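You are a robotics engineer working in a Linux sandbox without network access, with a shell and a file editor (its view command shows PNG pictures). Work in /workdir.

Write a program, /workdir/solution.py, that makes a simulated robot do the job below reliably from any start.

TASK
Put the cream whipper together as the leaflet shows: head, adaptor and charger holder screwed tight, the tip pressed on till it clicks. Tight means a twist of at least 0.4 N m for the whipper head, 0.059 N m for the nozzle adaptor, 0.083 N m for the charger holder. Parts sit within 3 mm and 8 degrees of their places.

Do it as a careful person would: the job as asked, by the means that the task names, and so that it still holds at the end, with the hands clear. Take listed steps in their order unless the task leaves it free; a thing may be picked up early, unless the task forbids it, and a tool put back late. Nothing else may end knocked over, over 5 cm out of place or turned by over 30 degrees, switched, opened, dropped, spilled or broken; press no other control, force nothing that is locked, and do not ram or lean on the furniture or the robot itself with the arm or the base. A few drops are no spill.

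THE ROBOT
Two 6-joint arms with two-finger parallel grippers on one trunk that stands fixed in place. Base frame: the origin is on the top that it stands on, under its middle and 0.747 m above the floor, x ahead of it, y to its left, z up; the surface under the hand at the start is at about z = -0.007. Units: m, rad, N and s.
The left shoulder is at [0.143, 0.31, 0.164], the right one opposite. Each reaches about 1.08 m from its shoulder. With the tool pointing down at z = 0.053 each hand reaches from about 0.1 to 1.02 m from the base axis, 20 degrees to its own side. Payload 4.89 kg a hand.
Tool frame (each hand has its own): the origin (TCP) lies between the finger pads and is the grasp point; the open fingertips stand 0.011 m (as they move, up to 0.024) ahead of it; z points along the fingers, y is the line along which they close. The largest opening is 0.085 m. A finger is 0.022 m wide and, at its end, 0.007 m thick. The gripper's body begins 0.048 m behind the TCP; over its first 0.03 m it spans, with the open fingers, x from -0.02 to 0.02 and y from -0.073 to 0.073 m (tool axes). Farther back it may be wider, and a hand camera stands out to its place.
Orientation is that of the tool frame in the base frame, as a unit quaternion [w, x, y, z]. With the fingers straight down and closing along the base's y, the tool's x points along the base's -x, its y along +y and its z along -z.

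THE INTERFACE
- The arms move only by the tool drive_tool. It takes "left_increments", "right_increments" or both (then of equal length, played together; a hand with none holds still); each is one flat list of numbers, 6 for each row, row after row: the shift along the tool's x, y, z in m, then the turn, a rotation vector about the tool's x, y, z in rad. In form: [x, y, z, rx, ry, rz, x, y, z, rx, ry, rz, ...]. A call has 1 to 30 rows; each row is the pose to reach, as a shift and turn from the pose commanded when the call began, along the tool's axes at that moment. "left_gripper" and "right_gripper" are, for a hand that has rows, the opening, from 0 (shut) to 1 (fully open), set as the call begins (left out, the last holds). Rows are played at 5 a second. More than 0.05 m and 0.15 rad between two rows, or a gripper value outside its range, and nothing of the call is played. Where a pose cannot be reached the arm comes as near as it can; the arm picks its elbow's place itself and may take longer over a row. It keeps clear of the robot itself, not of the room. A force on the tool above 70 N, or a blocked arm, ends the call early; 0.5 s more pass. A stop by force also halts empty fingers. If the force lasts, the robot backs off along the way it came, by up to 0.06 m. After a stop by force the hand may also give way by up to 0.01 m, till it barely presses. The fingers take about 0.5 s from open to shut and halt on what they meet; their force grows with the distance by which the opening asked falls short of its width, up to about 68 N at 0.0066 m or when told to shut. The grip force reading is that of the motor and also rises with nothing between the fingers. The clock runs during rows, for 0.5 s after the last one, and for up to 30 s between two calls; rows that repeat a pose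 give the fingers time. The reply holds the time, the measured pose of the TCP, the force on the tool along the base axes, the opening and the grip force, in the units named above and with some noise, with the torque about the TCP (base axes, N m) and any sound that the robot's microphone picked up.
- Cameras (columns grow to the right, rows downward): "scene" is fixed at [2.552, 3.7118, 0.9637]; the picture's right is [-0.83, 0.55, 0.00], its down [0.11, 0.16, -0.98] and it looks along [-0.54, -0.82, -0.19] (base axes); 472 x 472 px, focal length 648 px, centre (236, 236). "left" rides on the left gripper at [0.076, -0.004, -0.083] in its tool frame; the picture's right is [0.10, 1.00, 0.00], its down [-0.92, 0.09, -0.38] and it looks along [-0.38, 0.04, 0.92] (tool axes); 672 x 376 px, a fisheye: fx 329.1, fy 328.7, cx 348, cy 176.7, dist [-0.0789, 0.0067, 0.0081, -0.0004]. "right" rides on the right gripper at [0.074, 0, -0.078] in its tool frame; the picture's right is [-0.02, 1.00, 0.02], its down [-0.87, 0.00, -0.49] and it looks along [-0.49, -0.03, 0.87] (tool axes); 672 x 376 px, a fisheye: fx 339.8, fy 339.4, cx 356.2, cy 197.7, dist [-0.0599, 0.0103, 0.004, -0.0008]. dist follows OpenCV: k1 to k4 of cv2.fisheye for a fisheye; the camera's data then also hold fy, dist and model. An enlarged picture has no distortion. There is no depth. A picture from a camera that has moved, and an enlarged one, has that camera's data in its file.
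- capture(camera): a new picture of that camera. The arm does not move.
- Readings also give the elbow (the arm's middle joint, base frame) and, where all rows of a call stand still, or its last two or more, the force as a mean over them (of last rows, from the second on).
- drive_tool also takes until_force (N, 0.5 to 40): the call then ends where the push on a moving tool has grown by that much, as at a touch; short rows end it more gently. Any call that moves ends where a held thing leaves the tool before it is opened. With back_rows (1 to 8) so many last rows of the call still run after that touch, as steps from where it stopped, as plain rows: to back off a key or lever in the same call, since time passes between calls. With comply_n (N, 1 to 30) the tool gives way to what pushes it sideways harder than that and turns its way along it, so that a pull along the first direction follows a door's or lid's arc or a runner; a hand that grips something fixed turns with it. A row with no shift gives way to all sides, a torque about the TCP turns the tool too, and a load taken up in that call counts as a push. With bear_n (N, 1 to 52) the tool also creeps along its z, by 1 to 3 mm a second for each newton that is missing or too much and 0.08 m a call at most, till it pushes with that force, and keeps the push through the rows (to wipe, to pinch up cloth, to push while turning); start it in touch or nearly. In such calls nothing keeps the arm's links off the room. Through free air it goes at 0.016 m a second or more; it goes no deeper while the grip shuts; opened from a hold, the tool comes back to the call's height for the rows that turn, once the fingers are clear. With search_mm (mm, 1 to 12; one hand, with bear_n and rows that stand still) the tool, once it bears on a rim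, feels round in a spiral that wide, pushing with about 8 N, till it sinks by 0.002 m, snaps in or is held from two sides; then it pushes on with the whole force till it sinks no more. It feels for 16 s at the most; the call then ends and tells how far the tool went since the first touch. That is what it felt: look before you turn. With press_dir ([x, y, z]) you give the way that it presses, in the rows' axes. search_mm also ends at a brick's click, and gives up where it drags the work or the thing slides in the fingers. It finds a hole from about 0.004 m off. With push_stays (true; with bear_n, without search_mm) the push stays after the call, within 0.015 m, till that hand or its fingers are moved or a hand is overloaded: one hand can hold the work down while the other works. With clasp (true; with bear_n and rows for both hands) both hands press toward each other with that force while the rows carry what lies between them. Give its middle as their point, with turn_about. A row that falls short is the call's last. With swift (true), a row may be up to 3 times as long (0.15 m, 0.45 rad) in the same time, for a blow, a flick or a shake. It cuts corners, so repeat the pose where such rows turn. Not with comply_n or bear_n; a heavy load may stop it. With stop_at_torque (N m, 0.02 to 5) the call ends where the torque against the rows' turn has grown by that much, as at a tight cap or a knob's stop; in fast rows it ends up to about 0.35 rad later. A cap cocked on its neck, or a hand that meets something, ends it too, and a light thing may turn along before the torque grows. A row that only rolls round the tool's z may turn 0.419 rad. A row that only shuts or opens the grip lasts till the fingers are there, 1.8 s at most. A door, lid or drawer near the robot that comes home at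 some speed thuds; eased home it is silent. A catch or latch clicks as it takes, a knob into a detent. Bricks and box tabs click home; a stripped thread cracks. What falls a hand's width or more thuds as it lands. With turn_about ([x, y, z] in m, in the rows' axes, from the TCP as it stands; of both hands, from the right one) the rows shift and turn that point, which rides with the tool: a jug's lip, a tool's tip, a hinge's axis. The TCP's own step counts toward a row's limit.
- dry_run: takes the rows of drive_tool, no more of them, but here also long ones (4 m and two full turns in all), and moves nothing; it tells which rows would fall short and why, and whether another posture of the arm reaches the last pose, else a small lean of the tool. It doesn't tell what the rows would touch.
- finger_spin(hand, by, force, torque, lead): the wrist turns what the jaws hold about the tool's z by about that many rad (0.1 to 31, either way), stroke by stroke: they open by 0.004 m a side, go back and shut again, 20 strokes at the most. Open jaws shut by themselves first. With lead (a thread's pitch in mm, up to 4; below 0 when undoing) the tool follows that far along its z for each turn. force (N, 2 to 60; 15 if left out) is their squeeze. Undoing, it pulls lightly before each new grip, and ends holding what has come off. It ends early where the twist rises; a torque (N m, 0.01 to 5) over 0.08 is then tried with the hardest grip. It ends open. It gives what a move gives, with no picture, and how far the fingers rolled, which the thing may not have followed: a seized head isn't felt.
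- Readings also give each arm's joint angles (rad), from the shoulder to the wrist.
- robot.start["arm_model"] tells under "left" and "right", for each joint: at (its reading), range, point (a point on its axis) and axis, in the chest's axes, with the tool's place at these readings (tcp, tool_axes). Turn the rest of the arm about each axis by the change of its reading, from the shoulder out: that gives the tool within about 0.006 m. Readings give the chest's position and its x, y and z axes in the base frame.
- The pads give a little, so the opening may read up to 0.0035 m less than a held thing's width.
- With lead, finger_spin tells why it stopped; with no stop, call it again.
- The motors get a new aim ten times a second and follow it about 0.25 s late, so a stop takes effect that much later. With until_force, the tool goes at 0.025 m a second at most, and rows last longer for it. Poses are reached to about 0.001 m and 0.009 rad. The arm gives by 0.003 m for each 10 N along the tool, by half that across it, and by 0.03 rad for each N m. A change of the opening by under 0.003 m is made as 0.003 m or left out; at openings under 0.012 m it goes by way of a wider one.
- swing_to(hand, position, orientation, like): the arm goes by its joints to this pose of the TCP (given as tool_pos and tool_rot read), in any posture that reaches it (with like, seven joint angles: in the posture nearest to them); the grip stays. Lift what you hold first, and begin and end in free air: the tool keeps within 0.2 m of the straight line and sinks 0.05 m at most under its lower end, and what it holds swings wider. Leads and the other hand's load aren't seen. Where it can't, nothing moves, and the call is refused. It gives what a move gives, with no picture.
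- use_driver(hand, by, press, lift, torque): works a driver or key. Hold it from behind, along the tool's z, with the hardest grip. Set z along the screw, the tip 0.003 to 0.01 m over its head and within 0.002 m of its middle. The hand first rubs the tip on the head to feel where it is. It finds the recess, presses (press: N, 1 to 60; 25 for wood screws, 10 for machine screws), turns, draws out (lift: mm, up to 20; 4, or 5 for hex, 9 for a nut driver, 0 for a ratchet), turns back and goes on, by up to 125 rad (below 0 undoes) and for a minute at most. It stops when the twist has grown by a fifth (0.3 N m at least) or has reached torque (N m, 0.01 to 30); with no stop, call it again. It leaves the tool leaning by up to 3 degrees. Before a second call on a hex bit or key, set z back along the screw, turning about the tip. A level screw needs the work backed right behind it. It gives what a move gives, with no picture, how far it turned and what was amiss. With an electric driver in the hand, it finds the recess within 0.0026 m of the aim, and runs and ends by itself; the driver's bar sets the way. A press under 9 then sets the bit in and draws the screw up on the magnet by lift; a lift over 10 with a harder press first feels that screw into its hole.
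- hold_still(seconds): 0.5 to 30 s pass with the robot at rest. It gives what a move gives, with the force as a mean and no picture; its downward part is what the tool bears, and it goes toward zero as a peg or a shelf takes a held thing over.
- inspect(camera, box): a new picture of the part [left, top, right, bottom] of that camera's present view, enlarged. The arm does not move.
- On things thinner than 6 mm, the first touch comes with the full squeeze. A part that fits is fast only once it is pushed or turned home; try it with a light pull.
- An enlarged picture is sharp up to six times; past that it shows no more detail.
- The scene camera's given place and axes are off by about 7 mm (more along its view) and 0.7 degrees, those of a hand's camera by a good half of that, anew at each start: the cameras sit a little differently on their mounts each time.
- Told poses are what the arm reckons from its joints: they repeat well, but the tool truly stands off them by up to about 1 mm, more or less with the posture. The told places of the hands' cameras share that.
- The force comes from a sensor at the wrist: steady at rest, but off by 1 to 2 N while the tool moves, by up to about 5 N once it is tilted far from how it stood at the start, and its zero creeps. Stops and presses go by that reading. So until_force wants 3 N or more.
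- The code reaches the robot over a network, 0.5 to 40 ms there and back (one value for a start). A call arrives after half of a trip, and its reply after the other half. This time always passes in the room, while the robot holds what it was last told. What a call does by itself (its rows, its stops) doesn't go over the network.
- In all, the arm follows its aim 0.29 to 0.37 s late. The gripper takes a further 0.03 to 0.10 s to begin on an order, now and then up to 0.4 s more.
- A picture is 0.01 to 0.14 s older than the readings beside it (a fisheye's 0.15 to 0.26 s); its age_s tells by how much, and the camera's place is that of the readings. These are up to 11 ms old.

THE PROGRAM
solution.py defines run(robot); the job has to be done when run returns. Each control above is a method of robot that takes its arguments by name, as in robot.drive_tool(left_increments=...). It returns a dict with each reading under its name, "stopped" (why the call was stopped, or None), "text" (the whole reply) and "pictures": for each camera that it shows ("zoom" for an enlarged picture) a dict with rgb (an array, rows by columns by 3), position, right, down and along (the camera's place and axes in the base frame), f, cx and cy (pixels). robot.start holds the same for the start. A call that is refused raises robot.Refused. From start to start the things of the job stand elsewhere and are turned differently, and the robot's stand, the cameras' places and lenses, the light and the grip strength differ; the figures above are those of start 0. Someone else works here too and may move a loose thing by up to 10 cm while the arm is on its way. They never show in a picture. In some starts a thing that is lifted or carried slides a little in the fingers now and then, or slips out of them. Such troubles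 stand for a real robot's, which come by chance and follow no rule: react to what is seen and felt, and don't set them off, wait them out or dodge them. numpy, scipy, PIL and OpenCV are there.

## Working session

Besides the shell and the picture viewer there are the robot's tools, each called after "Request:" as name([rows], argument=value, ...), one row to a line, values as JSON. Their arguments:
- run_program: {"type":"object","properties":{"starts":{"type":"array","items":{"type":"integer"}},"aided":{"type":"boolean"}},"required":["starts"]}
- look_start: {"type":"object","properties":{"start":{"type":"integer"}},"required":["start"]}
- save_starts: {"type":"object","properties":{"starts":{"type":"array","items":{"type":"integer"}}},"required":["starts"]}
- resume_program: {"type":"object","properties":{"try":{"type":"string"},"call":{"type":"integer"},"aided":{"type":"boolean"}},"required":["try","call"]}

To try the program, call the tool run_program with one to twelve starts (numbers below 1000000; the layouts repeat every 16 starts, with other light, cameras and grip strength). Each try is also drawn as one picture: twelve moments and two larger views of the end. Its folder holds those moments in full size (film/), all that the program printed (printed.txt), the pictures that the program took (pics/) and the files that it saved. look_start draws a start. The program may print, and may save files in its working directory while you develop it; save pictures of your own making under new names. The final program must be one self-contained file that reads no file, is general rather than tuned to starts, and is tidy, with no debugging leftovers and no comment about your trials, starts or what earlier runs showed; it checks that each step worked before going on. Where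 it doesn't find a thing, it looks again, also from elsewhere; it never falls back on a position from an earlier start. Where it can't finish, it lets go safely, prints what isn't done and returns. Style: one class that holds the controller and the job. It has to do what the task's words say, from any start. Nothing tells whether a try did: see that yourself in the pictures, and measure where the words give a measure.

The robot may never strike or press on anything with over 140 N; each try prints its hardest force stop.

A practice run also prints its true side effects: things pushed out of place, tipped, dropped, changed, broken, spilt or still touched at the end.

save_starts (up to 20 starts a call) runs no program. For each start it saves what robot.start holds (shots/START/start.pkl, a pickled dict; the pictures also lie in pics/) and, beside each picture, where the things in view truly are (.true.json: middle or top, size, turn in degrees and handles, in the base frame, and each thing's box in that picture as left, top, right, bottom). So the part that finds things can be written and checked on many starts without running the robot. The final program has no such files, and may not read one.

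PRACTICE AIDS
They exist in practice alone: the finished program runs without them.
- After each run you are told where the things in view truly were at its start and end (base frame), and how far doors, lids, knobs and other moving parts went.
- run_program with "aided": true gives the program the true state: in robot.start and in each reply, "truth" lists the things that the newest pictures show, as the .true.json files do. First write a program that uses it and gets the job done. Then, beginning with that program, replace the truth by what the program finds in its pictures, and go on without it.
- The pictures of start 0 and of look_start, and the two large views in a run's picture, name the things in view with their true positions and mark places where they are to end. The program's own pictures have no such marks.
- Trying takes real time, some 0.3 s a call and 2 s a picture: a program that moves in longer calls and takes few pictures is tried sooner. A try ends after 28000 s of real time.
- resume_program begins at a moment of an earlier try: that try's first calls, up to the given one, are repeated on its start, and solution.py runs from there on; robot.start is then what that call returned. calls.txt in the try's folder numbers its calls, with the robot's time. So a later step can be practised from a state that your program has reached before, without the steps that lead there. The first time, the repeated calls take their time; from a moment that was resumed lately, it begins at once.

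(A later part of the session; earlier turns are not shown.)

```bash
cd /workdir && cat src/20_vision.py
```

```text
    # ------------------------------------------------------------------ pictures

    def make_view(self, hand, picture):
        """A picture with its true camera pose and its colours relative to the table's."""
        tool = pose(picture["position"], picture["along"], picture["right"]) @ np.linalg.inv(self.told_mount[hand])
        rgb = picture["rgb"][..., :3].astype(np.float32)
        smooth = cv2.GaussianBlur(rgb, (0, 0), 0.7 if "dist" in picture else 1.1)
        mix = np.array([[1, 0, 1 / 3], [-1, -1, 1 / 3], [0, 1, 1 / 3]], np.float32)
        view = SimpleNamespace(hand=hand, lens=picture, tool=tool, camera=tool @ self.mount[hand],
                               opening=self.width(hand), colour=smooth @ mix * np.float32([1.2, 1.2, 1]),
                               tone=np.log(smooth + 12) @ mix, size=np.array(rgb.shape[1::-1]))
        if hand in self.table_tone:
            self.balance(view)
        if "dist" in picture:
            view.clear = ~self.robot_cover(view)
        return view

    def balance(self, view):
        """Takes the table's tone out of a view."""
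        tone = view.tone[::6, ::6].reshape(-1, 3) - self.table_tone[view.hand]
        bare = tone[np.all(np.abs(tone) < [0.06, 0.06, 0.6], 1)]
        view.tone -= self.table_tone[view.hand] + (np.median(bare, 0) if len(bare) > 0.15 * len(tone) else 0)

    def look(self, hand):
        return self.make_view(hand, self.call("capture", camera=hand)["pictures"][hand])

    def zoom(self, hand, point, radius):
        """An enlarged picture of a ball round the point."""
        camera = self.tool(hand) @ self.mount[hand]
        middle = self.project(SimpleNamespace(camera=camera, lens=self.lens[hand]), point)
        half = max(self.lens[hand]["f"] * radius / np.linalg.norm(point - camera[:3, 3]), 45)
        middle = np.clip(middle, 20, PICTURE - 20)
        box = np.clip([middle - half, middle + half], 0, PICTURE).astype(int).ravel().tolist()
        return self.make_view(hand, self.call("inspect", camera=hand, box=box)["pictures"]["zoom"])

    @staticmethod
    def project(view, points):
        lens, local = view.lens, seen_from(view.camera, points)
        if "dist" in lens:
            across = np.hypot(local[..., 0], local[..., 1]) + 1e-12
            angle = np.minimum(np.arctan2(across, local[..., 2]), 1.6)
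            gain = angle * np.polyval([*lens["dist"][::-1], 1], angle ** 2) / across
        else:
            gain = 1 / np.maximum(local[..., 2], 1e-3)
        focal = [lens["f"], lens.get("fy", lens["f"])]
        return local[..., :2] * gain[..., None] * focal + [lens["cx"] - 0.5, lens["cy"] - 0.5]

    @staticmethod
    def sample(image, pixels, outside=None):
        """The image's values at an array of pixel positions."""
        flat = pixels.reshape(-1, 2).astype(np.float32)
        sheet = np.resize(flat, (len(flat) // 1024 + 1, 1024, 2))
        border = cv2.BORDER_REPLICATE if outside is None else cv2.BORDER_CONSTANT
        values = cv2.remap(image, sheet, None, cv2.INTER_LINEAR, borderMode=border, borderValue=(outside or 0,) * 4)
        return values.reshape((-1,) + image.shape[2:])[:len(flat)].reshape(pixels.shape[:-1] + image.shape[2:])

    @staticmethod
    def likeness(name, tone):
        """From 0 to 1, how well a tone suits a part."""
        red, blue, light = np.moveaxis(tone, -1, 0)
        margins = {
            "gasket": lambda: [(blue - 0.2) / 0.15, (blue + 0.8 * red - 0.03) / 0.1, (-red - 0.06) / 0.1],
            "piston": lambda: [(red - 0.33) / 0.2, (red + blue - 0.12) / 0.2],
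            "adaptor": lambda: [(-blue - 0.25) / 0.25, (-blue - red - 0.05) / 0.2],
            "charger": lambda: [(blue - red - 0.17) / 0.16, (-red - 0.08) / 0.1, (0.08 - 0.8 * red - blue) / 0.1],
            "holder": lambda: [(-light - 0.5) / 0.3, (red + 0.02) / 0.08, (0.3 - np.hypot(red - 0.1, blue)) / 0.1],
            "tip": lambda: [(red - 0.055) / 0.06, (light + 0.1) / 0.25, (0.25 - np.hypot(red - 0.1, blue)) / 0.1],
            "lever": lambda: [(-light - 0.5) / 0.3, (0.3 - np.hypot(red - 0.1, blue)) / 0.1],
        }
        return np.clip(0.5 + np.min(margins[name](), 0), 0, 1) if name in margins else None

    def behind_fingers(self, view, points):
        eye, ends = self.mount[view.hand][:3, 3], seen_from(view.tool, points)
        boxes = self.hand_boxes(view.hand, view.opening)[:9] + np.array([[-1], [1]]) * 0.4 * MM
        reach = (boxes[:, :, None] - eye) / (ends - eye + 1e-12)
        enter, leave = reach.min(1).max(2), reach.max(1).min(2)
        return np.any((enter < leave) & (enter < 1), 0)

    # ------------------------------------------------------------------ outlines and their fit

    @staticmethod
    def section(profile):
        """A profile's inside as a picture with five pixels to the mm."""
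        image = np.zeros((700, 200), np.uint8)
        cv2.fillPoly(image, [np.round((np.array(profile) + [0, 2]) * 5).astype(np.int32)], 1)
        return cv2.erode(image, np.ones((3, 3))).astype(bool)

    @staticmethod
    def contour(profile, eye, spacing):
        """Rows of point, tangent, outward direction and rim flag for the edges of a round thing."""
        corner = np.array(profile, float)
        side = np.roll(corner, -1, 0) - corner
        normal = unit(side)[:, ::-1] * [1, -1]
        distance, bearing = np.hypot(eye[0], eye[1]) + 1e-9, np.arctan2(eye[1], eye[0])
        rows = []
        for i, (radius, height) in enumerate(corner):
            before, after = normal[i - 1], normal[i]
            if radius > 0:
                angle = np.linspace(0, 2 * np.pi, max(int(2 * np.pi * radius / spacing), 12), endpoint=False)
                faces = [n[0] * (distance * np.cos(angle) - radius) + n[1] * (eye[2] - height) for n in (before, after)]
                convex = before[0] * after[1] > before[1] * after[0]
                rim = (faces[0] * faces[1] < 0) & convex
                crease = (np.minimum(*faces) > 0) & (before @ after < 0.8) & convex
                way, mean = heading(angle + bearing), before + after
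                rows.append(np.column_stack([way * radius + UP * height, np.cross(UP, way),
                                             way * mean[0] + UP * mean[1], rim])[rim | crease])
            cosine = (after[0] * radius + after[1] * (height - eye[2])) / (after[0] * distance + 1e-12)
            if after[0] > 0 and abs(cosine) < 1:
                count = max(int(np.linalg.norm(side[i]) / spacing), 1)
                line = corner[i] + (np.arange(count)[:, None] + 0.5) / count * side[i]
                for sign in (-1, 1):
                    plane = np.array([heading(bearing + sign * np.arccos(cosine)), UP])
                    rest = np.r_[unit(side[i]) @ plane, after @ plane, 1]
                    rows.append(np.column_stack([line @ plane, np.tile(rest, (count, 1))]))
        return np.vstack(rows)

    def solids(self, name):
        """The round things that make up a part and what is fitted on it, each with its frame in mm."""
        found = [(name, np.eye(4))]
        if name == "head":
            found += [(port, motion((x, 0, 0))) for port, x in PORTS.items()]
            found += [("lever", pose(a, b - a)) for a, b in zip(LEVER, LEVER[1:])]
        for part, (base, *_) in SEATS.items():
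            if base == name and part in self.fitted:
                found.append((part, motion(seen_from(self.fitted[name], self.fitted[part][:3, 3]) / MM / self.scale)))
        return found

    def outline(self, solids, view, frame):
        """The edges of solids that a view can see: points, tangents, outward directions, and whose rim each is."""
        inverse = np.linalg.inv(frame)
        eye = placed(inverse, view.camera[:3, 3])
        rows, owners = [], []
        for name, local in solids:
            spacing = 0.6 + max(radius for radius, _ in PROFILES[name]) / 16
            edge = self.contour(PROFILES[name], seen_from(local, eye), spacing)
            if name == "lever":
                edge = edge[edge[:, 5] > 0.9]
            if name == "bottle":
                edge = edge[(edge[:, 2] > 120) | (np.arange(len(edge)) % 3 == 0)]
            turn = local[:3, :3].T
            rows.append(np.hstack([placed(local, edge[:, :3]), edge[:, 3:6] @ turn, edge[:, 6:9] @ turn]))
            owners.append(np.where(edge[:, 9] > 0, name, ""))
        rows, owners = np.vstack(rows), np.concatenate(owners)
        rays = rows[:, None, :3] + np.geomspace(0.8, 90, 44)[:, None] * unit(eye - rows[:, None, :3])
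        points = placed(frame, rows[:, :3])
        hidden = self.behind_fingers(view, points)
        for name, local in solids:
            x, y, z = np.moveaxis(seen_from(local, rays), -1, 0)
            cell = np.clip(z * 5 + 10.5, 0, 699).astype(int), np.minimum(np.hypot(x, y) * 5 + 0.5, 199).astype(int)
            hidden |= self.sections[name][cell].any(1)
        turn = frame[:3, :3].T
        return points[~hidden], rows[~hidden, 3:6] @ turn, rows[~hidden, 6:9] @ turn, owners[~hidden]

    def edge_candidates(self, view, pixels, normals, owners, reach):
        """Along each normal, the offsets and strengths of the three best edges."""
        offsets = np.arange(-reach - 4, reach + 5)
        line = pixels[:, None] + offsets[:, None] * normals[:, None]
        along = normals[:, None, ::-1] * [1, -1]
        strips = [self.sample(view.colour, line + along * k) for k in (-2, 0, 2)]
        slope = np.linalg.norm(np.gradient(np.mean(strips, 0), axis=1), axis=2)
        askew = np.linalg.norm(strips[2] - strips[0], axis=2) / 4
        strength = np.maximum(slope - 1.2 * askew - 0.4, 0)
        strength = (strength / (strength + 2.5))[:, 4:-4]
        for name in set(owners):
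            mine = owners == name
            like = self.likeness(name, self.sample(view.tone, line[mine]))
            if like is not None:
                strength[mine] *= 0.3 + 0.7 * like[:, :-8] * (1 - like[:, 8:])
        low, middle, high = slope[:, 3:-5], slope[:, 4:-4], slope[:, 5:-3]
        strength[(middle < low) | (middle <= high)] = 0
        exact = offsets[4:-4] + np.clip((high - low) / np.maximum(4 * middle - 2 * low - 2 * high, 1e-6), -0.5, 0.5)
        best = np.argsort(-strength, axis=1)[:, :3]
        return np.take_along_axis(exact, best, 1), np.take_along_axis(strength, best, 1)

    @staticmethod
    def consensus(slopes, offsets, strengths, state, tolerance, draws):
        """The change of a pose's parameters that brings most outline points onto edges."""
        count, size = slopes.shape
        changes = np.zeros((1, size))

        def agreement(trials):
            miss = offsets - (trials @ slopes.T)[..., None]
            return strengths / (1 + (miss / tolerance) ** 2 / 2) ** 2

        def score(trials):
            return agreement(trials).max(2).mean(1) - 0.004 * np.sum((state + trials) ** 2, 1)

        def least_squares(weights, rows, targets):
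            weighted = (rows * weights[..., None]).transpose(0, 2, 1)
            right = weighted @ targets[..., None] - tolerance ** 2 * state[:, None]
            return np.linalg.solve(weighted @ rows + tolerance ** 2 * np.eye(size), right)[..., 0]

        if draws:
            chance = strengths.ravel().astype(float) ** 3 + 1e-9
            drawn = np.random.default_rng(0).choice(3 * count, (draws, max(size - 1, 2)), p=chance / chance.sum())
            trials = least_squares(np.ones(drawn.shape), slopes[drawn // 3], offsets.ravel()[drawn])
            changes = np.vstack([changes, trials[np.argsort(-score(trials))[:24]]])
        for _ in range(8):
            match = agreement(changes)
            changes = least_squares(match.max(2), slopes[None], offsets[np.arange(count), match.argmax(2)])
        best = changes[np.argmax(score(changes))]
        return best, agreement(best[None]).max(2).mean()

    def fit(self, views, outline, frame, pivot, spread):
        """Moves a frame until the outline lies on the views' edges.

        The spread tells how unsure the frame is: three shifts and three turns along the pivot's
        axes, then its scale. Gives the frame and, from 0 to 1, how much of the outline was found.
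        """
        basis = np.diag(spread)[np.asarray(spread) > 0]
        state, quality = np.zeros(len(basis)), 0.0

        def moved(values):
            change = values @ basis
            return pivot @ motion(change[:3], change[3:6]) @ np.diag([1 + change[6]] * 3 + [1]) @ np.linalg.inv(pivot)

        for sigmas, draws in ((2.5, 700), (1.0, 400), (0.3, 200), (0, 0)):
            here = moved(state)
            nudges = [moved(state + 0.01 * axis) @ np.linalg.inv(here) for axis in np.eye(len(basis))]
            lines = []
            for view in views:
                points, tangents, outwards, owners = outline(view, here @ frame)
                pixels = self.project(view, points)
                normals = unit(self.project(view, points + 0.01 * tangents) - pixels + 1e-12)[:, ::-1] * [1, -1]
                normals *= np.sign(np.sum((self.project(view, points + 0.01 * outwards) - pixels) * normals, 1))[:, None]
                slopes = np.column_stack([np.sum((self.project(view, placed(nudge, points)) - pixels) * normals, 1)
                                          for nudge in nudges]) * 100
                inside = np.all((pixels > 3) & (pixels < view.size - 4), 1)
                if inside.sum() >= 8:
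                    lines.append((view, pixels[inside], normals[inside], owners[inside], slopes[inside]))
            if not lines:
                return frame, 0.0
            slopes = np.vstack([line[4] for line in lines])
            reach = int(np.clip(sigmas * np.percentile(np.linalg.norm(slopes, axis=1), 70), 4, 110))
            offsets, strengths = map(np.vstack, zip(*(self.edge_candidates(*line[:4], reach) for line in lines)))
            change, quality = self.consensus(slopes, offsets, strengths, state, max(1.5, reach / 14), draws)
            state += change
        return moved(state) @ frame, quality

    def fit_part(self, views, name, frame, pivot, spread, squash=1.0):
        """Fits a part's outline: its frame, how much of the outline was found, and its scale."""
        solids = self.solids(name)
        sized = frame @ np.diag([*(np.array([1, squash, 1]) * MM * self.scale), 1])
        sized, quality = self.fit(views, lambda view, at: self.outline(solids, view, at), sized, pivot, spread)
        return pose(sized[:3, 3], sized[:3, 2], sized[:3, 0]), quality, np.linalg.norm(sized[:3, 2]) / MM

    def pad_outline(self, view, frame):
        """The edges of the finger pads, in the form that outline gives; the frame is the tool's, in mm."""
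        inner, tip = view.opening / 2 / MM + 0.15, self.fingertip(view.opening) / MM
        outer, seam, base = inner + 6.6, inner + 1.58, tip - 37.5
        edges = [((11, outer, base + 2), (11, outer, tip - 5), (0, 1, 0), ""),
                 ((11, seam, base + 2), (11, seam, tip - 5), (0, 1, 0), ""),
                 ((11, seam, base), (11, outer, base), (0, 0, -1), ""),
                 ((-6, inner, tip), (6, inner, tip), (0, -1, 1), "lever"),
                 ((-11, inner, base + 2), (-11, inner, tip - 5), (-1, -1, 0), "lever"),
                 ((-11, inner + 0.3, base), (-11, inner + 2, base), (-1, 0, -1), "")]
        rows, owners = [], []
        for (start, end, outward, owner), sign in itertools.product(edges, (-1, 1)):
            start, end, outward = np.array([start, end, outward]) * [1, sign, 1]
            for point in np.linspace(start, end, 14):
                rows.append([placed(frame, point), frame[:3, :3] @ unit(end - start), frame[:3, :3] @ outward])
                owners.append(owner)
        return (*np.array(rows).transpose(1, 0, 2), np.array(owners))

    def fit_mount(self, views):
        """Where a camera truly sits on its hand, from pictures of the finger pads, and how well they were seen."""
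        tool = views[0].tool
        sized = tool @ np.diag([MM, MM, MM, 1])
        for spread in ([4 * MM] * 3 + [0.008] * 3 + [0], [1 * MM] * 3 + [0.006] * 3 + [0]):
            sized, quality = self.fit(views, self.pad_outline, sized, tool, spread)
        return np.linalg.inv(pose(sized[:3, 3], sized[:3, 2], sized[:3, 0])) @ views[0].camera, quality
```

```bash
cd /workdir && cat src/30_find.py
```

```text
    # ------------------------------------------------------------------ the survey of the table

    def look_round(self, hand, point):
        """Wide pictures to all sides, with the tool at a point."""
        views = []
        q = np.fmax.reduce(self.solve(hand, pose(point, -UP, heading(np.arange(3.0)))))
        for q[5] in np.linspace(-2.5, 2.5, 5) * (1 if self.joints(hand)[5] < 0 else -1):
            if self.travel(hand, q):
                self.rest()
                views.append(self.look(hand))
        return views

    def cover(self, view, balls):
        """The part of a wide picture that balls take up."""
        mask = np.zeros(view.size[::-1], np.uint8)
        rays = balls[:, :3] - view.camera[:3, 3]
        ahead = rays @ view.camera[:3, 2] > 0.13
        discs = pose(balls[ahead, :3], rays[ahead])
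        ring = heading(np.arange(10) * np.pi / 5)
        rims = discs[:, None, :3, 3] + np.einsum("nij,kj->nki", discs[:, :3, :3], ring) * balls[ahead, 3, None, None]
        for rim in np.round(self.project(view, rims)).astype(np.int32):
            cv2.fillConvexPoly(mask, rim, 1)
        return mask > 0

    def robot_cover(self, view):
        """The part of a wide picture that shows the robot, or nothing."""
        mask = self.cover(view, np.vstack([self.mast()] + [self.arm_balls(hand) for hand in HANDS])).astype(np.uint8)
        for low, high in self.hand_boxes(view.hand, view.opening)[:9]:
            points = placed(view.tool, grid(*np.linspace(low - MM, high + MM, 5).T))
            cv2.fillConvexPoly(mask, cv2.convexHull(self.project(view, points).astype(np.int32)), 1)
        rows, columns = np.indices(mask.shape)
        return (mask > 0) | (np.hypot(columns - view.lens["cx"], rows - view.lens["cy"]) > 0.49 * PICTURE[0])

    @staticmethod
    def bare(view):
        """Where a view shows the table's own colour."""
        red, blue, light = np.moveaxis(cv2.GaussianBlur(view.tone, (0, 0), 0.8), -1, 0)
        return (red > -0.09) & (red < 0.05) & (np.abs(blue) < 0.07) & (light > -0.6) & (light < 0.35)

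    def gather(self, views, images, points):
        """At points, the mean of the views' images, and how many of the views see each point."""
        total, count = np.zeros(points.shape[:-1]), np.zeros(points.shape[:-1])
        for view, image in zip(views, images):
            layers = np.dstack([image * view.clear, view.clear]).astype(np.float32)
            value, seen = np.moveaxis(self.sample(layers, self.project(view, points), outside=0), -1, 0)
            total, count = total + value, count + seen
        return total / np.maximum(count, 0.5), count

    def bare_map(self, views):
        return self.gather(views, [self.bare(view) for view in views], MAP + UP * self.table)[0]

    def on_map(self, image, points):
        return self.sample(image.astype(np.float32), (points - MAP[0, 0])[..., 1::-1] / CELL, outside=0)

    def rule_out(self, views, balls):
        """Leaves out of the views what is already accounted for."""
        for view in views:
            view.clear &= ~self.cover(view, balls + [0, 0, 0, 0.004])

    def find_leaflet(self, views):
        """Finds the leaflet's stand by its straight foot, with bare table before it and at both ends."""
        bare = self.bare_map(views)
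        cells = np.dstack(np.meshgrid(np.arange(0, 0.8, CELL), np.arange(-0.8, 0.8, CELL), [self.table], indexing="ij"))
        best = None
        for angle in np.radians(np.arange(-100, 100, 1.5)):
            frame = motion(turn=UP * angle)
            turned = self.on_map(bare, placed(frame, cells))
            strip, patch = ndimage.uniform_filter(turned, (5, 95)), ndimage.uniform_filter(turned, 5)
            ends = np.minimum(np.roll(patch, 62, 1), np.roll(patch, -62, 1))
            score = (np.roll(strip, 5, 0) - strip - np.roll(strip, -10, 0) + 0.5 * ends)[5:]
            row, column = np.unravel_index(np.argmax(score), score.shape)
            if best is None or score.max() > best[0]:
                covered = column - 65 + np.nonzero(turned[row + 6, column - 65:column + 66] < 0.3)[0]
                best = score.max(), frame[:3, 0], placed(frame, cells[row + 2, covered])
        score, back, foot = best
        if score < 0.7:
            raise RuntimeError("the leaflet is not in sight")
        width = np.linalg.norm(foot[-1] - foot[0])
        sheet = foot[0] + grid(np.linspace(0, 1, 22), np.linspace(0, 1, 17)) @ [foot[-1] - foot[0],
                                                                                 width * (0.44 * back + 0.63 * UP)]
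        self.leaflet = np.column_stack([sheet + 0.008 * back, np.full(len(sheet), 0.016)])
        return back

    def find_table(self, views):
        """Finds how far the table reaches."""
        labels = ndimage.label(ndimage.binary_opening(self.bare_map(views) > 0.6, iterations=3))[0]
        region = labels == 1 + np.argmax(np.bincount(labels.ravel())[1:])
        top = np.zeros(region.shape, np.uint8)
        cv2.fillConvexPoly(top, cv2.convexHull(np.argwhere(region)[:, ::-1].astype(np.int32)), 1)
        self.edge_distance = ndimage.distance_transform_edt(top) * CELL

    def find_wall(self, views, back):
        """Finds the wall behind the leaflet by the straight top of the table's dark raised rim."""
        points = MAP + UP * (self.table + RIM_HEIGHT)
        (red, count), (light, _) = (self.gather(views, [view.tone[..., i] for view in views], points) for i in (0, 2))
        rim = ndimage.binary_erosion(count > 0.5, iterations=4) & (red < 0.07) & (light < 0) & (light > -1.2)
        shade, best = light + 4 * red, 0
        for normal in heading(np.arctan2(back[1], back[0]) + np.linspace(-0.45, 0.45, 91)):
            rise = np.clip(self.on_map(shade, MAP[rim] + 0.02 * normal) - shade[rim], 0, 1.2) ** 2
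            votes = np.histogram(MAP[rim] @ normal, np.arange(0.2, 1, CELL), weights=rise)[0]
            votes = ndimage.gaussian_filter1d(votes, 1.5)
            if votes.max() > best:
                best, self.walls = votes.max(), [(normal, 0.2 + CELL * np.argmax(votes) - 0.008)]

    def find_clutter(self, views):
        """Fills with balls whatever else lies or stands on the table."""
        self.clutter = np.zeros((0, 4))
        images = [(view.tone[..., 0] > 0.07) | (view.tone[..., 2] < -0.7) for view in views]
        from_plates = ndimage.distance_transform_edt(self.floor(MAP) == self.table) * CELL
        in_reach = (np.linalg.norm(MAP, axis=2) < 0.78) & (MAP[..., 0] > -0.05)
        for height in (0.015, 0.058):
            share, count = self.gather(views, images, MAP + UP * (self.table + height))
            inside = in_reach & (self.edge_distance > 1.8 * height) & (from_plates > 0.8 * height)
            solid = ndimage.binary_opening((share > 0.75) & (count > 1.5) & inside)
            labels = ndimage.label(solid)[0]
            solid &= np.bincount(labels.ravel())[labels] > 35
            levels = self.table + np.arange(height - 0.005, 0, -0.012)
            points = MAP[::2, ::2][solid[::2, ::2]][:, None] + UP * levels[:, None]
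            balls = np.insert(points.reshape(-1, 3), 3, 0.007, axis=1)
            self.clutter = np.vstack([self.clutter, balls])
            self.rule_out(views, balls)

    def sightings(self, name, views):
        """Points at which the views may show a part, the likeliest first."""
        radius, length = self.radius(name), self.length(name)
        bare, count = self.gather(views, [self.bare(view) for view in views], MAP + UP * self.table)
        seen = (count > 0.5) & (self.floor(MAP) == self.table)
        apart = ndimage.uniform_filter(bare * seen, 30) / (ndimage.uniform_filter(1.0 * seen, 30) + 0.05)
        if name in ("bottle", "head"):
            images, heights = [~self.bare(view) for view in views], [length, 0.04]
        else:
            images = [ndimage.grey_closing(self.likeness(name, view.tone), 7) for view in views]
            heights = [min(radius, length), 0.7 * length]
        scores = []
        for height, weight in zip(heights, (1, 0.7)):
            share, count = self.gather(views, images, MAP + UP * (self.table + height))
            share = share * count / (count + 0.5)
            blur = min(radius, 0.02) * 0.55 / CELL
            scores.append(weight * (ndimage.gaussian_filter(share, blur) - ndimage.gaussian_filter(share, 3 * blur + 4)))
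        score = np.max(scores, 0) * np.minimum(apart, 0.6) * (self.edge_distance > 0)
        score[self.floor(MAP) > self.table] *= 0.3
        peaks = (score == ndimage.maximum_filter(score, 15)) & (score > max(0.02, 0.3 * score.max()))
        points = []
        for peak in np.argwhere(peaks)[np.argsort(-score[peaks])[:4]]:
            near = np.linalg.norm(MAP - MAP[tuple(peak)], axis=2) < max(length, 2 * radius) * 0.6
            weights = np.maximum(score[near] - 0.6 * score[tuple(peak)], 0)
            points.append(np.average(MAP[near], 0, weights) + UP * self.table)
        return points

    # ------------------------------------------------------------------ close looks

    def viewpoints(self, hand, point, height, without):
        """Two postures from which a camera sees a point from opposite sides, and how good they are."""
        lean, bearing, roll = grid([0, 0.35, 0.7], np.arange(8) * np.pi / 4, np.arange(12) * np.pi / 6)[84:].T
        along = heading(bearing) * np.tan(lean)[:, None] - UP
        frames = pose(point - along * height, along, heading(roll))
        q = self.solve(hand, frames)
        other_arm = self.standing_by(OTHER[hand])
        room = self.clearance(hand, q, np.vstack([self.surroundings(), other_arm]), OPEN)
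        frames, q, lean, room = (values[room > 0.008] for values in (frames, q, lean, room))
        if len(q) < 2:
            return -np.inf, None
        rays = unit((frames @ self.mount[hand])[:, :3, 3] - point)
        balls = np.vstack([self.surroundings(without), other_arm])
        nearest = np.clip(rays @ (balls[:, :3] - point).T, 0.03, height)[..., None] * rays[:, None]
        sight = (np.linalg.norm(point + nearest - balls[:, :3], axis=2) - balls[:, 3]).min(1)
        merit = 30 * np.minimum(room, 0.025) + 30 * np.minimum(sight, 0.02) - lean
        merit += self.random.normal(size=len(q)) * self.variety
        pairs = (merit[:, None] + merit - 0.5 * frames[:, :3, 0] @ frames[:, :3, 0].T
                 + 2 * np.minimum(np.linalg.norm(rays[:, None] - rays, axis=2), 0.5)
                 - 0.03 * (np.abs(q - self.joints(hand)).sum(1)[:, None] + np.abs(q[:, None] - q).sum(2)))
        return pairs.max(), q[list(np.unravel_index(np.argmax(pairs), pairs.shape))]

    def look_at(self, point, radius, height, without=()):
        """Enlarged pictures of a ball round a point from two sides, by the hand that gets there best."""
        options = [(*self.viewpoints(hand, point, height, without), hand) for hand in HANDS if not self.held[hand]]
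        _, postures, hand = max(options, key=lambda option: option[0])
        if postures is None:
            raise RuntimeError("no camera gets near enough")
        self.park(OTHER[hand])
        views = []
        for q in postures:
            self.go(hand, q, low=True)
            self.set_jaws(hand, OPEN)
            views.append(self.zoom(hand, point, radius))
        return views

    def attitudes(self, name):
        """The ways in which a part can come to rest, as frames with its middle over the origin."""
        ups = {"bottle": [UP, (1, 0, 0)], "gasket": [UP, -UP, (1, 0, 0), (0.4, 0, 1), (0.4, 0, -1)],
               "head": [UP, -UP, (0, 0.4, -1), (0, -0.4, -1), *heading(np.radians(np.arange(-30, 211, 30)))]}
        frames = []
        for up in ups.get(name, [UP, -UP, (1, 0, 0)]):
            frame = np.linalg.inv(pose(UP * self.length(name) / 2, up, (0.1, 1, 0.2)))
            frame = shifted(frame, -UP * self.lowest_point(name, frame))
            turns = 1 if name != "head" and abs(frame[2, 2]) > 0.99 else 18 if name in ("head", "gasket") else 60
            frames += [motion(turn=UP * angle) @ frame for angle in np.arange(turns) * 2 * np.pi / turns]
        return frames

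    def edge_maps(self, name, view):
        """For eight directions, a reduced picture of how near an edge is that might be the part's."""
        def reduced(image):
            return cv2.resize(image, None, fx=1 / 3, fy=1 / 3, interpolation=cv2.INTER_AREA)

        down, across = np.gradient(reduced(view.colour), axis=(0, 1))
        like = self.likeness(name, reduced(view.tone))
        weight = 1 if like is None else 0.2 + 0.8 * cv2.dilate(like, np.ones((5, 5)))
        maps = []
        for x, y, _ in heading(np.arange(8) * np.pi / 8):
            slope, askew = (np.linalg.norm(a * across + b * down, axis=2) for a, b in ((x, y), (y, -x)))
            strength = np.maximum(slope - 1.2 * askew - 1, 0)
            maps.append(cv2.GaussianBlur(cv2.dilate(weight * strength / (strength + 5), np.ones((3, 3))), (0, 0), 1.2))
        return np.pad(maps, ((0, 0), (1, 1), (1, 1)))

    def rough_matches(self, name, views, point):
        """The resting frames near a point in which a part's outline best matches the views' edges."""
        steps = np.arange(-15, 16) * 1.5 * MM
        shifts = grid(steps, steps, [0, 0.007, 0.014])
        maps = [self.edge_maps(name, view) for view in views]
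        matches = []
        for frame in shifted(np.array(self.attitudes(name)), point):
            score = np.zeros(len(shifts))
            for view, edges in zip(views, maps):
                points, tangents, _, _ = self.outline(self.solids(name), view, frame @ np.diag([MM * self.scale] * 3 + [1]))
                points, tangents = points[::2], tangents[::2]
                pixels = self.project(view, points)
                x, y = (self.project(view, points + 0.01 * tangents) - pixels).T
                direction = np.round(np.arctan2(-x, y) * 8 / np.pi).astype(int) % 8
                slopes = np.array([self.project(view, points + MM * axis) - pixels for axis in np.eye(3)]) / MM
                cells = np.clip((pixels + np.tensordot(shifts, slopes, 1) + 3.5) / 3, 0, view.size // 3 + 1).astype(int)
                score += edges[direction, cells[..., 1], cells[..., 0]].sum(1) / (len(points) + 10)
            score *= np.where(shifts[:, 2] > 0, 0.85, 1)
            matches.append((score.max(), shifted(frame, shifts[np.argmax(score)])))
        return [frame for _, frame in sorted(matches, key=lambda match: -match[0])[:4]]

    def refine(self, name, views, frame, loose=False, sizing=0.0):
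        """Fits a part that rests on the table or, if loose, may lean on something."""
        turn = 0.08 if name == "head" or abs(frame[2, 2]) < 0.999 else 0
        spread = [2 * MM, 2 * MM, 2 * MM * loose, 0.1 * loose, 0.1 * loose, turn, sizing]
        return self.fit_part(views, name, frame, pose(self.middle(name, frame)), spread)

    def recognise(self, name, views, point):
        """A part's frame near a point, the quality of its fit and its scale."""
        sizing = 0.03 if name == "gasket" and "bottle" not in self.parts else 0
        fits = [self.refine(name, views, frame, sizing=sizing) for frame in self.rough_matches(name, views, point)]
        flat = max(fits, key=lambda fit: fit[1] * (1 if self.lowest_point(name, fit[0]) < self.table + 3 * MM else 0.85))
        leaning = self.refine(name, views, flat[0], loose=True, sizing=sizing)
        height = self.lowest_point(name, leaning[0]) - self.table
        if height < -3 * MM or 0.8 * leaning[1] < flat[1]:
            return flat
        return shifted(leaning[0], -UP * height * (height < 3.5 * MM)), *leaning[1:]

    def examine(self, name, point, least=0.0):
        """Takes a close look at a place; gives how well the part shows there if better than least, else 0."""
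        middle = point + UP * (0.07 if name == "bottle" else 0.015)
        try:
            views = self.look_at(middle, max(self.length(name) / 2, 1.2 * self.radius(name)) + 0.022, 0.15)
        except RuntimeError:
            return 0.0
        frame, quality, scale = self.recognise(name, views, point)
        if quality < max(least, LEAST_FIT[name]):
            return 0.0
        self.scale = scale
        self.note(name, frame)
        return quality

    def find(self, name, views):
        """Examines the places where the views may show a part; tells whether it is at one of them."""
        best = 0.0
        for point in self.sightings(name, views):
            if best < 1.7 * LEAST_FIT[name]:
                best = max(best, self.examine(name, point, best))
        return best > 0

    def search(self, name):
        """Looks for a part where it was last, then from above that place, then from elsewhere."""
        lookouts = grid([0.15, 0.45], [-0.35, 0.0, 0.35], [0.38])
        lookouts[:, :2] += self.random.normal(size=(6, 2)) * 0.15 * self.variety
        if name in self.last_seen:
            last = self.last_seen[name]
            if last[2] < self.table + 0.03 and self.examine(name, np.r_[last[:2], self.table]):
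                return True
            if self.hold is not None and name in SEATS:
                miss = last - self.seat(name, 2)
                if np.hypot(*miss[:2]) < 0.02 and miss[2] > -3 * MM and self.examine(name, self.seat(name, 2)):
                    return True
            lookouts = np.vstack([np.r_[last[:2], 0.32], lookouts[np.argsort(np.linalg.norm(lookouts - last, axis=1))]])
        for point in lookouts:
            free = [hand for hand in HANDS if not self.held[hand]]
            hand = min(free, key=lambda hand: abs(np.linalg.norm((point - SHOULDER * MIRROR[hand])[:2]) - 0.55))
            self.park(OTHER[hand])
            self.set_jaws(hand, OPEN)
            views = self.look_round(hand, point)
            self.rule_out(views, self.surroundings())
            if len(views) > 1 and self.find(name, views):
                return True
        return False

    def note(self, name, frame):
        """Notes where a part is; what is fitted together moves as one."""
        self.parts[name] = frame
        if name in self.fitted:
            bottle = frame @ np.linalg.inv(self.fitted[name])
            self.parts.update({part: bottle @ local for part, local in self.fitted.items()})

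    def forget(self, name):
        for part in self.fitted if name in self.fitted else [name]:
            frame = self.parts.pop(part)
            self.last_seen[part] = np.r_[self.middle(part, frame)[:2], self.lowest_point(part, frame)]

    def zoom_on(self, hand, name, frame):
        self.rest()
        return self.zoom(hand, self.middle(name, frame), max(0.6 * self.length(name), 1.5 * self.radius(name)) + 0.008)

    def sight(self, hand, name):
        """Measures a part afresh from where the hand is, and makes sure that it has stayed in place."""
        before = self.parts[name]
        frame, quality, _ = self.refine(name, [self.zoom_on(hand, name, before)], before)
        if quality < LEAST_FIT[name] or np.linalg.norm(self.middle(name, frame) - self.middle(name, before)) > 5 * MM:
            self.forget(name)
            raise RuntimeError(f"the {name} is no longer where it was")
        self.note(name, frame)

    def measure(self, name):
        """Sees from two sides exactly where the top of the bottle, or the head on it, is."""
        frame = self.parts[name]
        top = placed(frame, UP * self.length(name))
        stacked = [part for part in self.parts if part in self.fitted or self.on_seat(part)]
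        summit = max(self.parts[part][2, 3] + self.length(part) for part in stacked)
        views = self.look_at(top + UP * 0.01, 0.048, max(summit - top[2] + 0.03, 0.055), stacked)
        spread = [2 * MM, 2 * MM, 1.5 * MM, 0, 0, 0.1 * (name == "head"), 0]
        starts = [frame @ motion(turn=UP * angle) for angle in (0, -0.35, 0.35)[:3 if name == "head" else 1]]
        frame, quality, _ = max((self.fit_part(views, name, start, pose(top), spread) for start in starts),
                                key=lambda fit: fit[1])
        if quality < 0.7 * LEAST_FIT[name]:
            raise RuntimeError(f"the {name} can't be made out")
        frame[2, 3] = self.parts[name][2, 3]
        self.note(name, frame)
```

```bash
cd /workdir && cat src/40_handle.py
```

```text
    # ------------------------------------------------------------------ choosing grips and places

    def room(self, hand, frames, balls, opening, closed=None):
        return self.clearance(hand, self.solve(hand, frames), balls, opening, closed, table_slack=0.01)

    def grips(self, name):
        """Tool frames that take a part as it lies, the kind of each grip, and how good it is."""
        frame, axis = self.parts[name], self.parts[name][:3, 2]
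        lowest, first, last = np.array(GRIPS[name]) * MM * self.scale
        radius = self.radius(name)
        tip = self.fingertip(2 * radius)
        kinds = grid(np.radians(np.arange(0, 360, 15)), np.linspace(lowest, last, 5))
        kind, roll = grid(np.arange(len(kinds)), np.radians(np.arange(0, 360, 15))).T
        kind, roll = kind.astype(int), roll[:, None]
        lean, height = kinds[kind, :1], kinds[kind, 1:]
        level = frame[:3, 0] if abs(axis[2]) > 0.7 else unit(np.cross(axis, UP))
        across = np.cos(roll) * level + np.sin(roll) * np.cross(axis, level)
        inward = np.cross(axis, across)
        along = np.sin(lean) * inward - np.cos(lean) * axis
        front = frame[:3, 3] + height * axis + 9 * MM * np.sin(lean) * inward
        keep = (along[:, 2] < -0.33) & (np.abs(across[:, 2]) < (0.55 if name == "head" else 0.2))
        if name == "head":
            keep &= np.abs(across @ frame[:3, 1]) < 0.75
        tools, kind = pose(front - tip * along, along, np.cross(across, along))[keep], kind[keep]
        corners = grid([-0.011, 0.011], [-radius - 0.016, radius + 0.016], [tip])
        bottom = (tools[:, 2, :3] @ corners.T).min(1) + tools[:, 2, 3]
        tools = shifted(tools, UP * np.maximum(self.lowest_point(name, frame) + 1.5 * MM - bottom, 0)[:, None])

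        def in_tools(points):
            return np.einsum("nji,nkj->nki", tools[:, :3, :3], points - tools[:, None, :3, 3])

        line = in_tools(placed(frame, np.linspace(first, last, 30)[:, None] * UP))
        on_pad = (np.abs(line[..., 0]) < 0.011) & (line[..., 2] < tip - MM) & (line[..., 2] > tip - 0.037)
        contact = on_pad.mean(1) * (last - first)
        balls = self.part_balls(name, frame)
        local = in_tools(balls[:, :3])
        on_palm = np.any((np.abs(local[..., 0]) < 0.02 + balls[:, 3]) & (local[..., 2] - balls[:, 3] < -0.046), 1)
        merit = (np.minimum(contact / min(last - first, 0.018), 1) - 0.5 * (1 + tools[:, 2, 2])
                 - np.abs(tools[:, 2, 1]) + 0.3 * np.minimum(tools[:, :3, 0] @ axis, 0))
        if name == "head":
            merit -= 0.3 * np.abs(tools[:, :3, 1] @ frame[:3, 1])
        keep = (contact > min(5 * MM, 0.4 * (last - first))) & ~on_palm
        return tools[keep], kind[keep], merit[keep]

    def lowest_point(self, name, frame):
        heights = []
        for solid, local in self.solids(name):
            axis, foot = frame[:3, :3] @ local[:3, 2], placed(frame, local[:3, 3] * MM * self.scale)
            heights.append(foot[2] + np.min(self.profile(solid) @ [-np.hypot(*axis[:2]), axis[2]]))
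        return min(heights)

    def free_grips(self, hand, name, balls):
        """Of each kind of grip the best one for which there is room, best first: (score, kind, tool frame)."""
        tools, kinds, merit = self.grips(name)
        width = 2 * self.radius(name)
        room = np.minimum(self.room(hand, tools, balls, width + JAW_PLAY, width),
                          self.room(hand, shifted(tools, UP * self.hover(name)), balls, width + 2 * JAW_PLAY))
        roll = np.abs(np.nan_to_num(self.solve(hand, tools)[:, 5]))
        score = merit + np.minimum(room, 0.01) * 100 - 0.05 * roll + self.random.normal(size=len(tools)) * self.variety
        best = {}
        for i in np.argsort(-score):
            if room[i] > 0.001:
                best.setdefault(kinds[i], (score[i], kinds[i], tools[i]))
        return list(best.values())

    def hover(self, name):
        """How far above its grip the hand waits to look at a part."""
        return 0.07 if name in ("bottle", "head") else 0.05

    def seat(self, name, stage):
        """Where a part's foot is when it can first touch (stage 0), rests by itself (1) or is home (2)."""
        base, offset, *heights = SEATS[name]
        frame = self.parts[base] if base in self.fitted else pose(self.seat(base, 2))
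        return placed(frame, np.array([offset, 0, heights[stage]]) * MM * self.scale)

    def on_seat(self, name):
        frame = self.parts[name]
        miss = frame[:3, 3] - self.seat(name, 1)
        upright, aside, above = (0.87, 6, 11) if name == "gasket" else (0.985, 3, 8)
        return frame[2, 2] > upright and np.hypot(*miss[:2]) < aside * MM and -15 * MM < miss[2] < above * MM

    def choose_place(self, hand, name, grip, q, other_arm):
        """The best frame in which a hand, coming from q, holds a part on its seat: (score, frame)."""
        balls = np.vstack([self.surroundings([name]), other_arm])
        at_seat = np.vstack([self.surroundings([name, "bottle", "gasket"]), other_arm])
        places = pose(self.seat(name, 1), UP, heading(np.radians(np.arange(0, 360, 10)))) @ np.linalg.inv(grip)
        lift, width = self.seat(name, 0) - self.seat(name, 1) + UP * 0.02, 2 * self.radius(name)
        room = np.minimum(self.room(hand, places, at_seat, width + JAW_PLAY, width),
                          self.room(hand, shifted(places, lift), balls, width + JAW_PLAY))
        apart = self.room(hand, places, other_arm, width + JAW_PLAY)
        there = self.solve(hand, places)
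        effort = np.abs(there - q).max(1) + np.abs(there[:, 4] - np.pi / 2)
        if name == "head":
            effort += 4 * np.maximum(3 - self.roll_left(hand, there), 0)
        score = 100 * np.minimum(room - 0.01, 0) + 50 * np.minimum(apart - 0.035, 0) - 0.08 * effort
        score = np.where(room > 0.001, score, -np.inf)
        return score.max(), places[np.argmax(score)]

    def choose_pick(self, hand, name, other_arm):
        """The best grip with which a hand can take a part straight to its seat, or None."""
        best, chosen = -np.inf, None
        for score, kind, pick in self.free_grips(hand, name, np.vstack([self.surroundings([name]), other_arm])):
            if score > best + 0.1 and (kind == 0 or name not in ("gasket", "head")):
                grip = np.linalg.inv(pick) @ self.parts[name]
                score += self.choose_place(hand, name, grip, self.solve(hand, pick), other_arm)[0]
                if score > best:
                    best, chosen = score, pick
        return chosen

    def free_spots(self, balls):
        """Points on the table, and how much room there is round each."""
        spots = grid(np.arange(0.1, 0.7, 0.035), np.arange(-0.56, 0.57, 0.035), [self.table])
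        low = balls[balls[:, 2] < self.table + 0.3]
        room = [(np.linalg.norm(spots[:, None, :2] - low[:, :2], axis=2) - low[:, 3]).min(1),
                self.on_map(self.edge_distance, spots) - 0.04]
        return spots, np.min(room + [distance - spots @ normal for normal, distance in self.walls], 0)

    def handy_spots(self, name):
        """Roomy points on the table, near both arms, from which the working hand can take a part any way round."""
        balls = np.vstack([self.surroundings([name]), self.helping_arm()])
        spots, room = self.free_spots(balls)
        reach = np.array([np.linalg.norm((spots - SHOULDER * MIRROR[hand])[:, :2], axis=1) for hand in HANDS])
        merit = np.minimum(room, 0.1) - 0.2 * np.maximum(np.abs(reach - 0.58).max(0), 0.08)
        merit += self.random.normal(size=len(spots)) * (0.005 + 0.03 * self.variety)
        if self.hold is not None:
            for index in np.nonzero(room > 0.035)[0]:
                merit[index] += 0.15 * (self.room_to_turn(self.worker, spots[index] + UP * 0.06, 0.1, balls, 0.05) > 0.003)
        return spots[np.argsort(-merit)[:8]]

    def choose_move(self, name, spots, hands):
        """The best way to put a part down at one of the spots, as near upright as can be: (hand, pick, place)."""
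        frame, width = self.parts[name], 2 * self.radius(name)
        tilts = np.append(np.radians(TILTS[name]), np.arccos(np.clip(frame[2, 2], -1, 1)))
        spot, bearing = grid(np.arange(len(spots)), np.radians(np.arange(0, 360, 20))).T
        stands = pose(spots[spot.astype(int)], UP, heading(bearing))
        best, chosen = -np.inf, None
        for hand in hands:
            balls = np.vstack([self.surroundings([name]), self.standing_by(OTHER[hand])])
            options = itertools.product(enumerate(tilts), self.free_grips(hand, name, balls), (1, -1))
            for (rank, tilt), (score, _, pick), sign in options:
                score -= rank + 3 * (tilt > 1.5 and rank > 0)
                if score < best + 0.1 or tilt == 0 and sign < 0:
                    continue
                turn = motion(turn=(0, sign * tilt, 0)) @ np.linalg.inv(self.gripped(name, pick))
                turn = shifted(turn, -np.r_[self.middle(name, turn @ frame)[:2], self.lowest_point(name, turn @ frame)])
                if (turn @ pick)[2, 2] > 0.01:
                    continue
                places = stands @ turn @ pick
                there = self.solve(hand, places)
                room = np.minimum(self.clearance(hand, there, balls, width + JAW_PLAY, width, table_slack=0.002),
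                                  self.room(hand, shifted(places, UP * self.hover(name)), balls, width + JAW_PLAY))
                effort = np.abs(there - self.solve(hand, pick)).max(1) + np.abs(there[:, 4] - np.pi / 2)
                total = np.where(room > 0.001, score + 100 * np.minimum(room - 0.01, 0) - 0.08 * effort, -np.inf)
                if total.max() > best:
                    best, chosen = total.max(), (hand, pick, places[np.argmax(total)])
        return chosen

    def gripped(self, name, tool):
        """A part's frame, turned about its axis so that y is the line along which the fingers close."""
        frame = self.parts[name]
        return pose(frame[:3, 3], frame[:3, 2], np.cross(tool[:3, 1], frame[:3, 2]))

    def holds(self, hand, sites, loose):
        """Postures in which an arm can steady the bottle at one of the sites: (merit, the site's index, joints)."""
        balls = np.vstack([self.surroundings(self.fitted), self.standing_by(OTHER[hand])])
        index, bearing, flip = grid(np.arange(len(sites)), np.radians(np.arange(0, 360, 12)), (1, -1)).T
        index, along = index.astype(int), heading(bearing)
        frames = pose(sites[index] + UP * HOLD_HEIGHT - along * HOLD_SHORT, along, UP)
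        q, before = self.solve(hand, frames, flip), self.solve(hand, shifted(frames, -along * STAND_OFF), flip)
        room = np.minimum(self.clearance(hand, q, balls, OPEN, 2 * self.radius("bottle")),
                          self.clearance(hand, before, balls, OPEN))
        index, along, q, room = (values[room > 0.006] for values in (index, along, q, room))
        limbs = [(sites[index], sites[index] - 0.3 * along)] + [link[:2] for link in self.skeleton(hand, q)[1]]
        apart = np.min([plan_distance(loose, a, b) for a, b in limbs], 0)
        reach = np.linalg.norm((sites[index] - SHOULDER * MIRROR[OTHER[hand]])[:, :2], axis=1)
        merit = (50 * np.minimum(room, 0.014) + 6 * np.minimum(apart - 0.17, 0).sum(1) - np.abs(reach - 0.55)
                 + 0.3 * np.abs(np.sin(q[:, 4])) + self.random.normal(size=len(q)) * self.variety)
        return zip(merit, index, q)

    def room_to_turn(self, hand, point, rise, balls, opening):
        """The room that a hand has while it points down and turns round, at a point and a little way above it."""
        outward = unit((point - SHOULDER * MIRROR[hand]) * [1, 1, 0])
        points = np.array([point - 0.02 * outward, point + 0.03 * outward + rise * UP])
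        q = self.solve(hand, pose(points[:, None], -UP, heading(np.radians(np.arange(0, 360, 15)))))
        q = q[~np.isnan(q[:, 0])]
        return self.clearance(hand, q, balls, opening).min() if len(q) >= 42 else -1.0

    def before_hold(self, hand, hold):
        """The posture from which a hand goes straight on to its hold on the bottle."""
        return self.straight_line(hand, hold, -self.skeleton(hand, hold)[0][0, :3, 2] * STAND_OFF)[-1]

    def choose_site(self):
        """Chooses the helping hand, where the bottle is to stand, and how it is steadied there."""
        bottle = self.parts["bottle"]
        names = [name for name in self.parts if name not in self.fitted]
        loose = np.reshape([self.middle(name, self.parts[name]) for name in names], (-1, 3))
        spots, room = self.free_spots(self.surroundings(self.fitted))
        here = np.r_[bottle[:2, 3], self.table]
        sites = np.vstack([here, spots[(room > 0.06) & (len(self.fitted) == 1)]])
        moved = (np.arange(len(sites)) > 0) | (bottle[2, 2] < 0.99)
        cost = 0.8 * moved + np.linalg.norm(sites - here, axis=1)
        options, out_of_reach = [], {}
        for hand in HANDS:
            out_of_reach[hand] = sum(not self.free_grips(OTHER[hand], name, self.surroundings([name])) for name in names)
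            options += [(merit - cost[index] - out_of_reach[hand], hand, index, q)
                        for merit, index, q in self.holds(hand, sites, loose)]
        best, weighed = -np.inf, []
        for merit, hand, index, q in sorted(options, key=lambda option: -option[0]):
            if merit <= best or len(weighed) >= 12:
                break
            if any(hand == earlier and np.abs(q - other).max() < 0.3 for earlier, other in weighed):
                continue
            arm = self.arm_balls(hand, q, 2 * self.radius("bottle"))
            top = sites[index] + UP * 0.138 * self.scale
            if (self.room_to_turn(OTHER[hand], top, 0.15, self.surroundings(self.fitted), OPEN) < 0.01
                    or self.room_to_turn(OTHER[hand], top + UP * 0.015, 0.135, arm, 0.075) < 0.002):
                continue
            weighed.append((hand, q))
            if moved[index] and not self.choose_move("bottle", sites[[index]], HANDS):
                continue
            self.note("bottle", pose(sites[index]) if moved[index] else bottle)
            merit += out_of_reach[hand] - sum(self.choose_pick(OTHER[hand], name, arm) is None for name in names)
            balls = np.vstack([self.surroundings(), self.standing_by(OTHER[hand])])
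            self.note("bottle", bottle)
            if merit > best and self.plan(hand, self.parking(hand), self.before_hold(hand, q), balls) is not None:
                best, self.helper, self.worker, self.site, self.hold = merit, hand, OTHER[hand], sites[index], q
        return best > -np.inf
```

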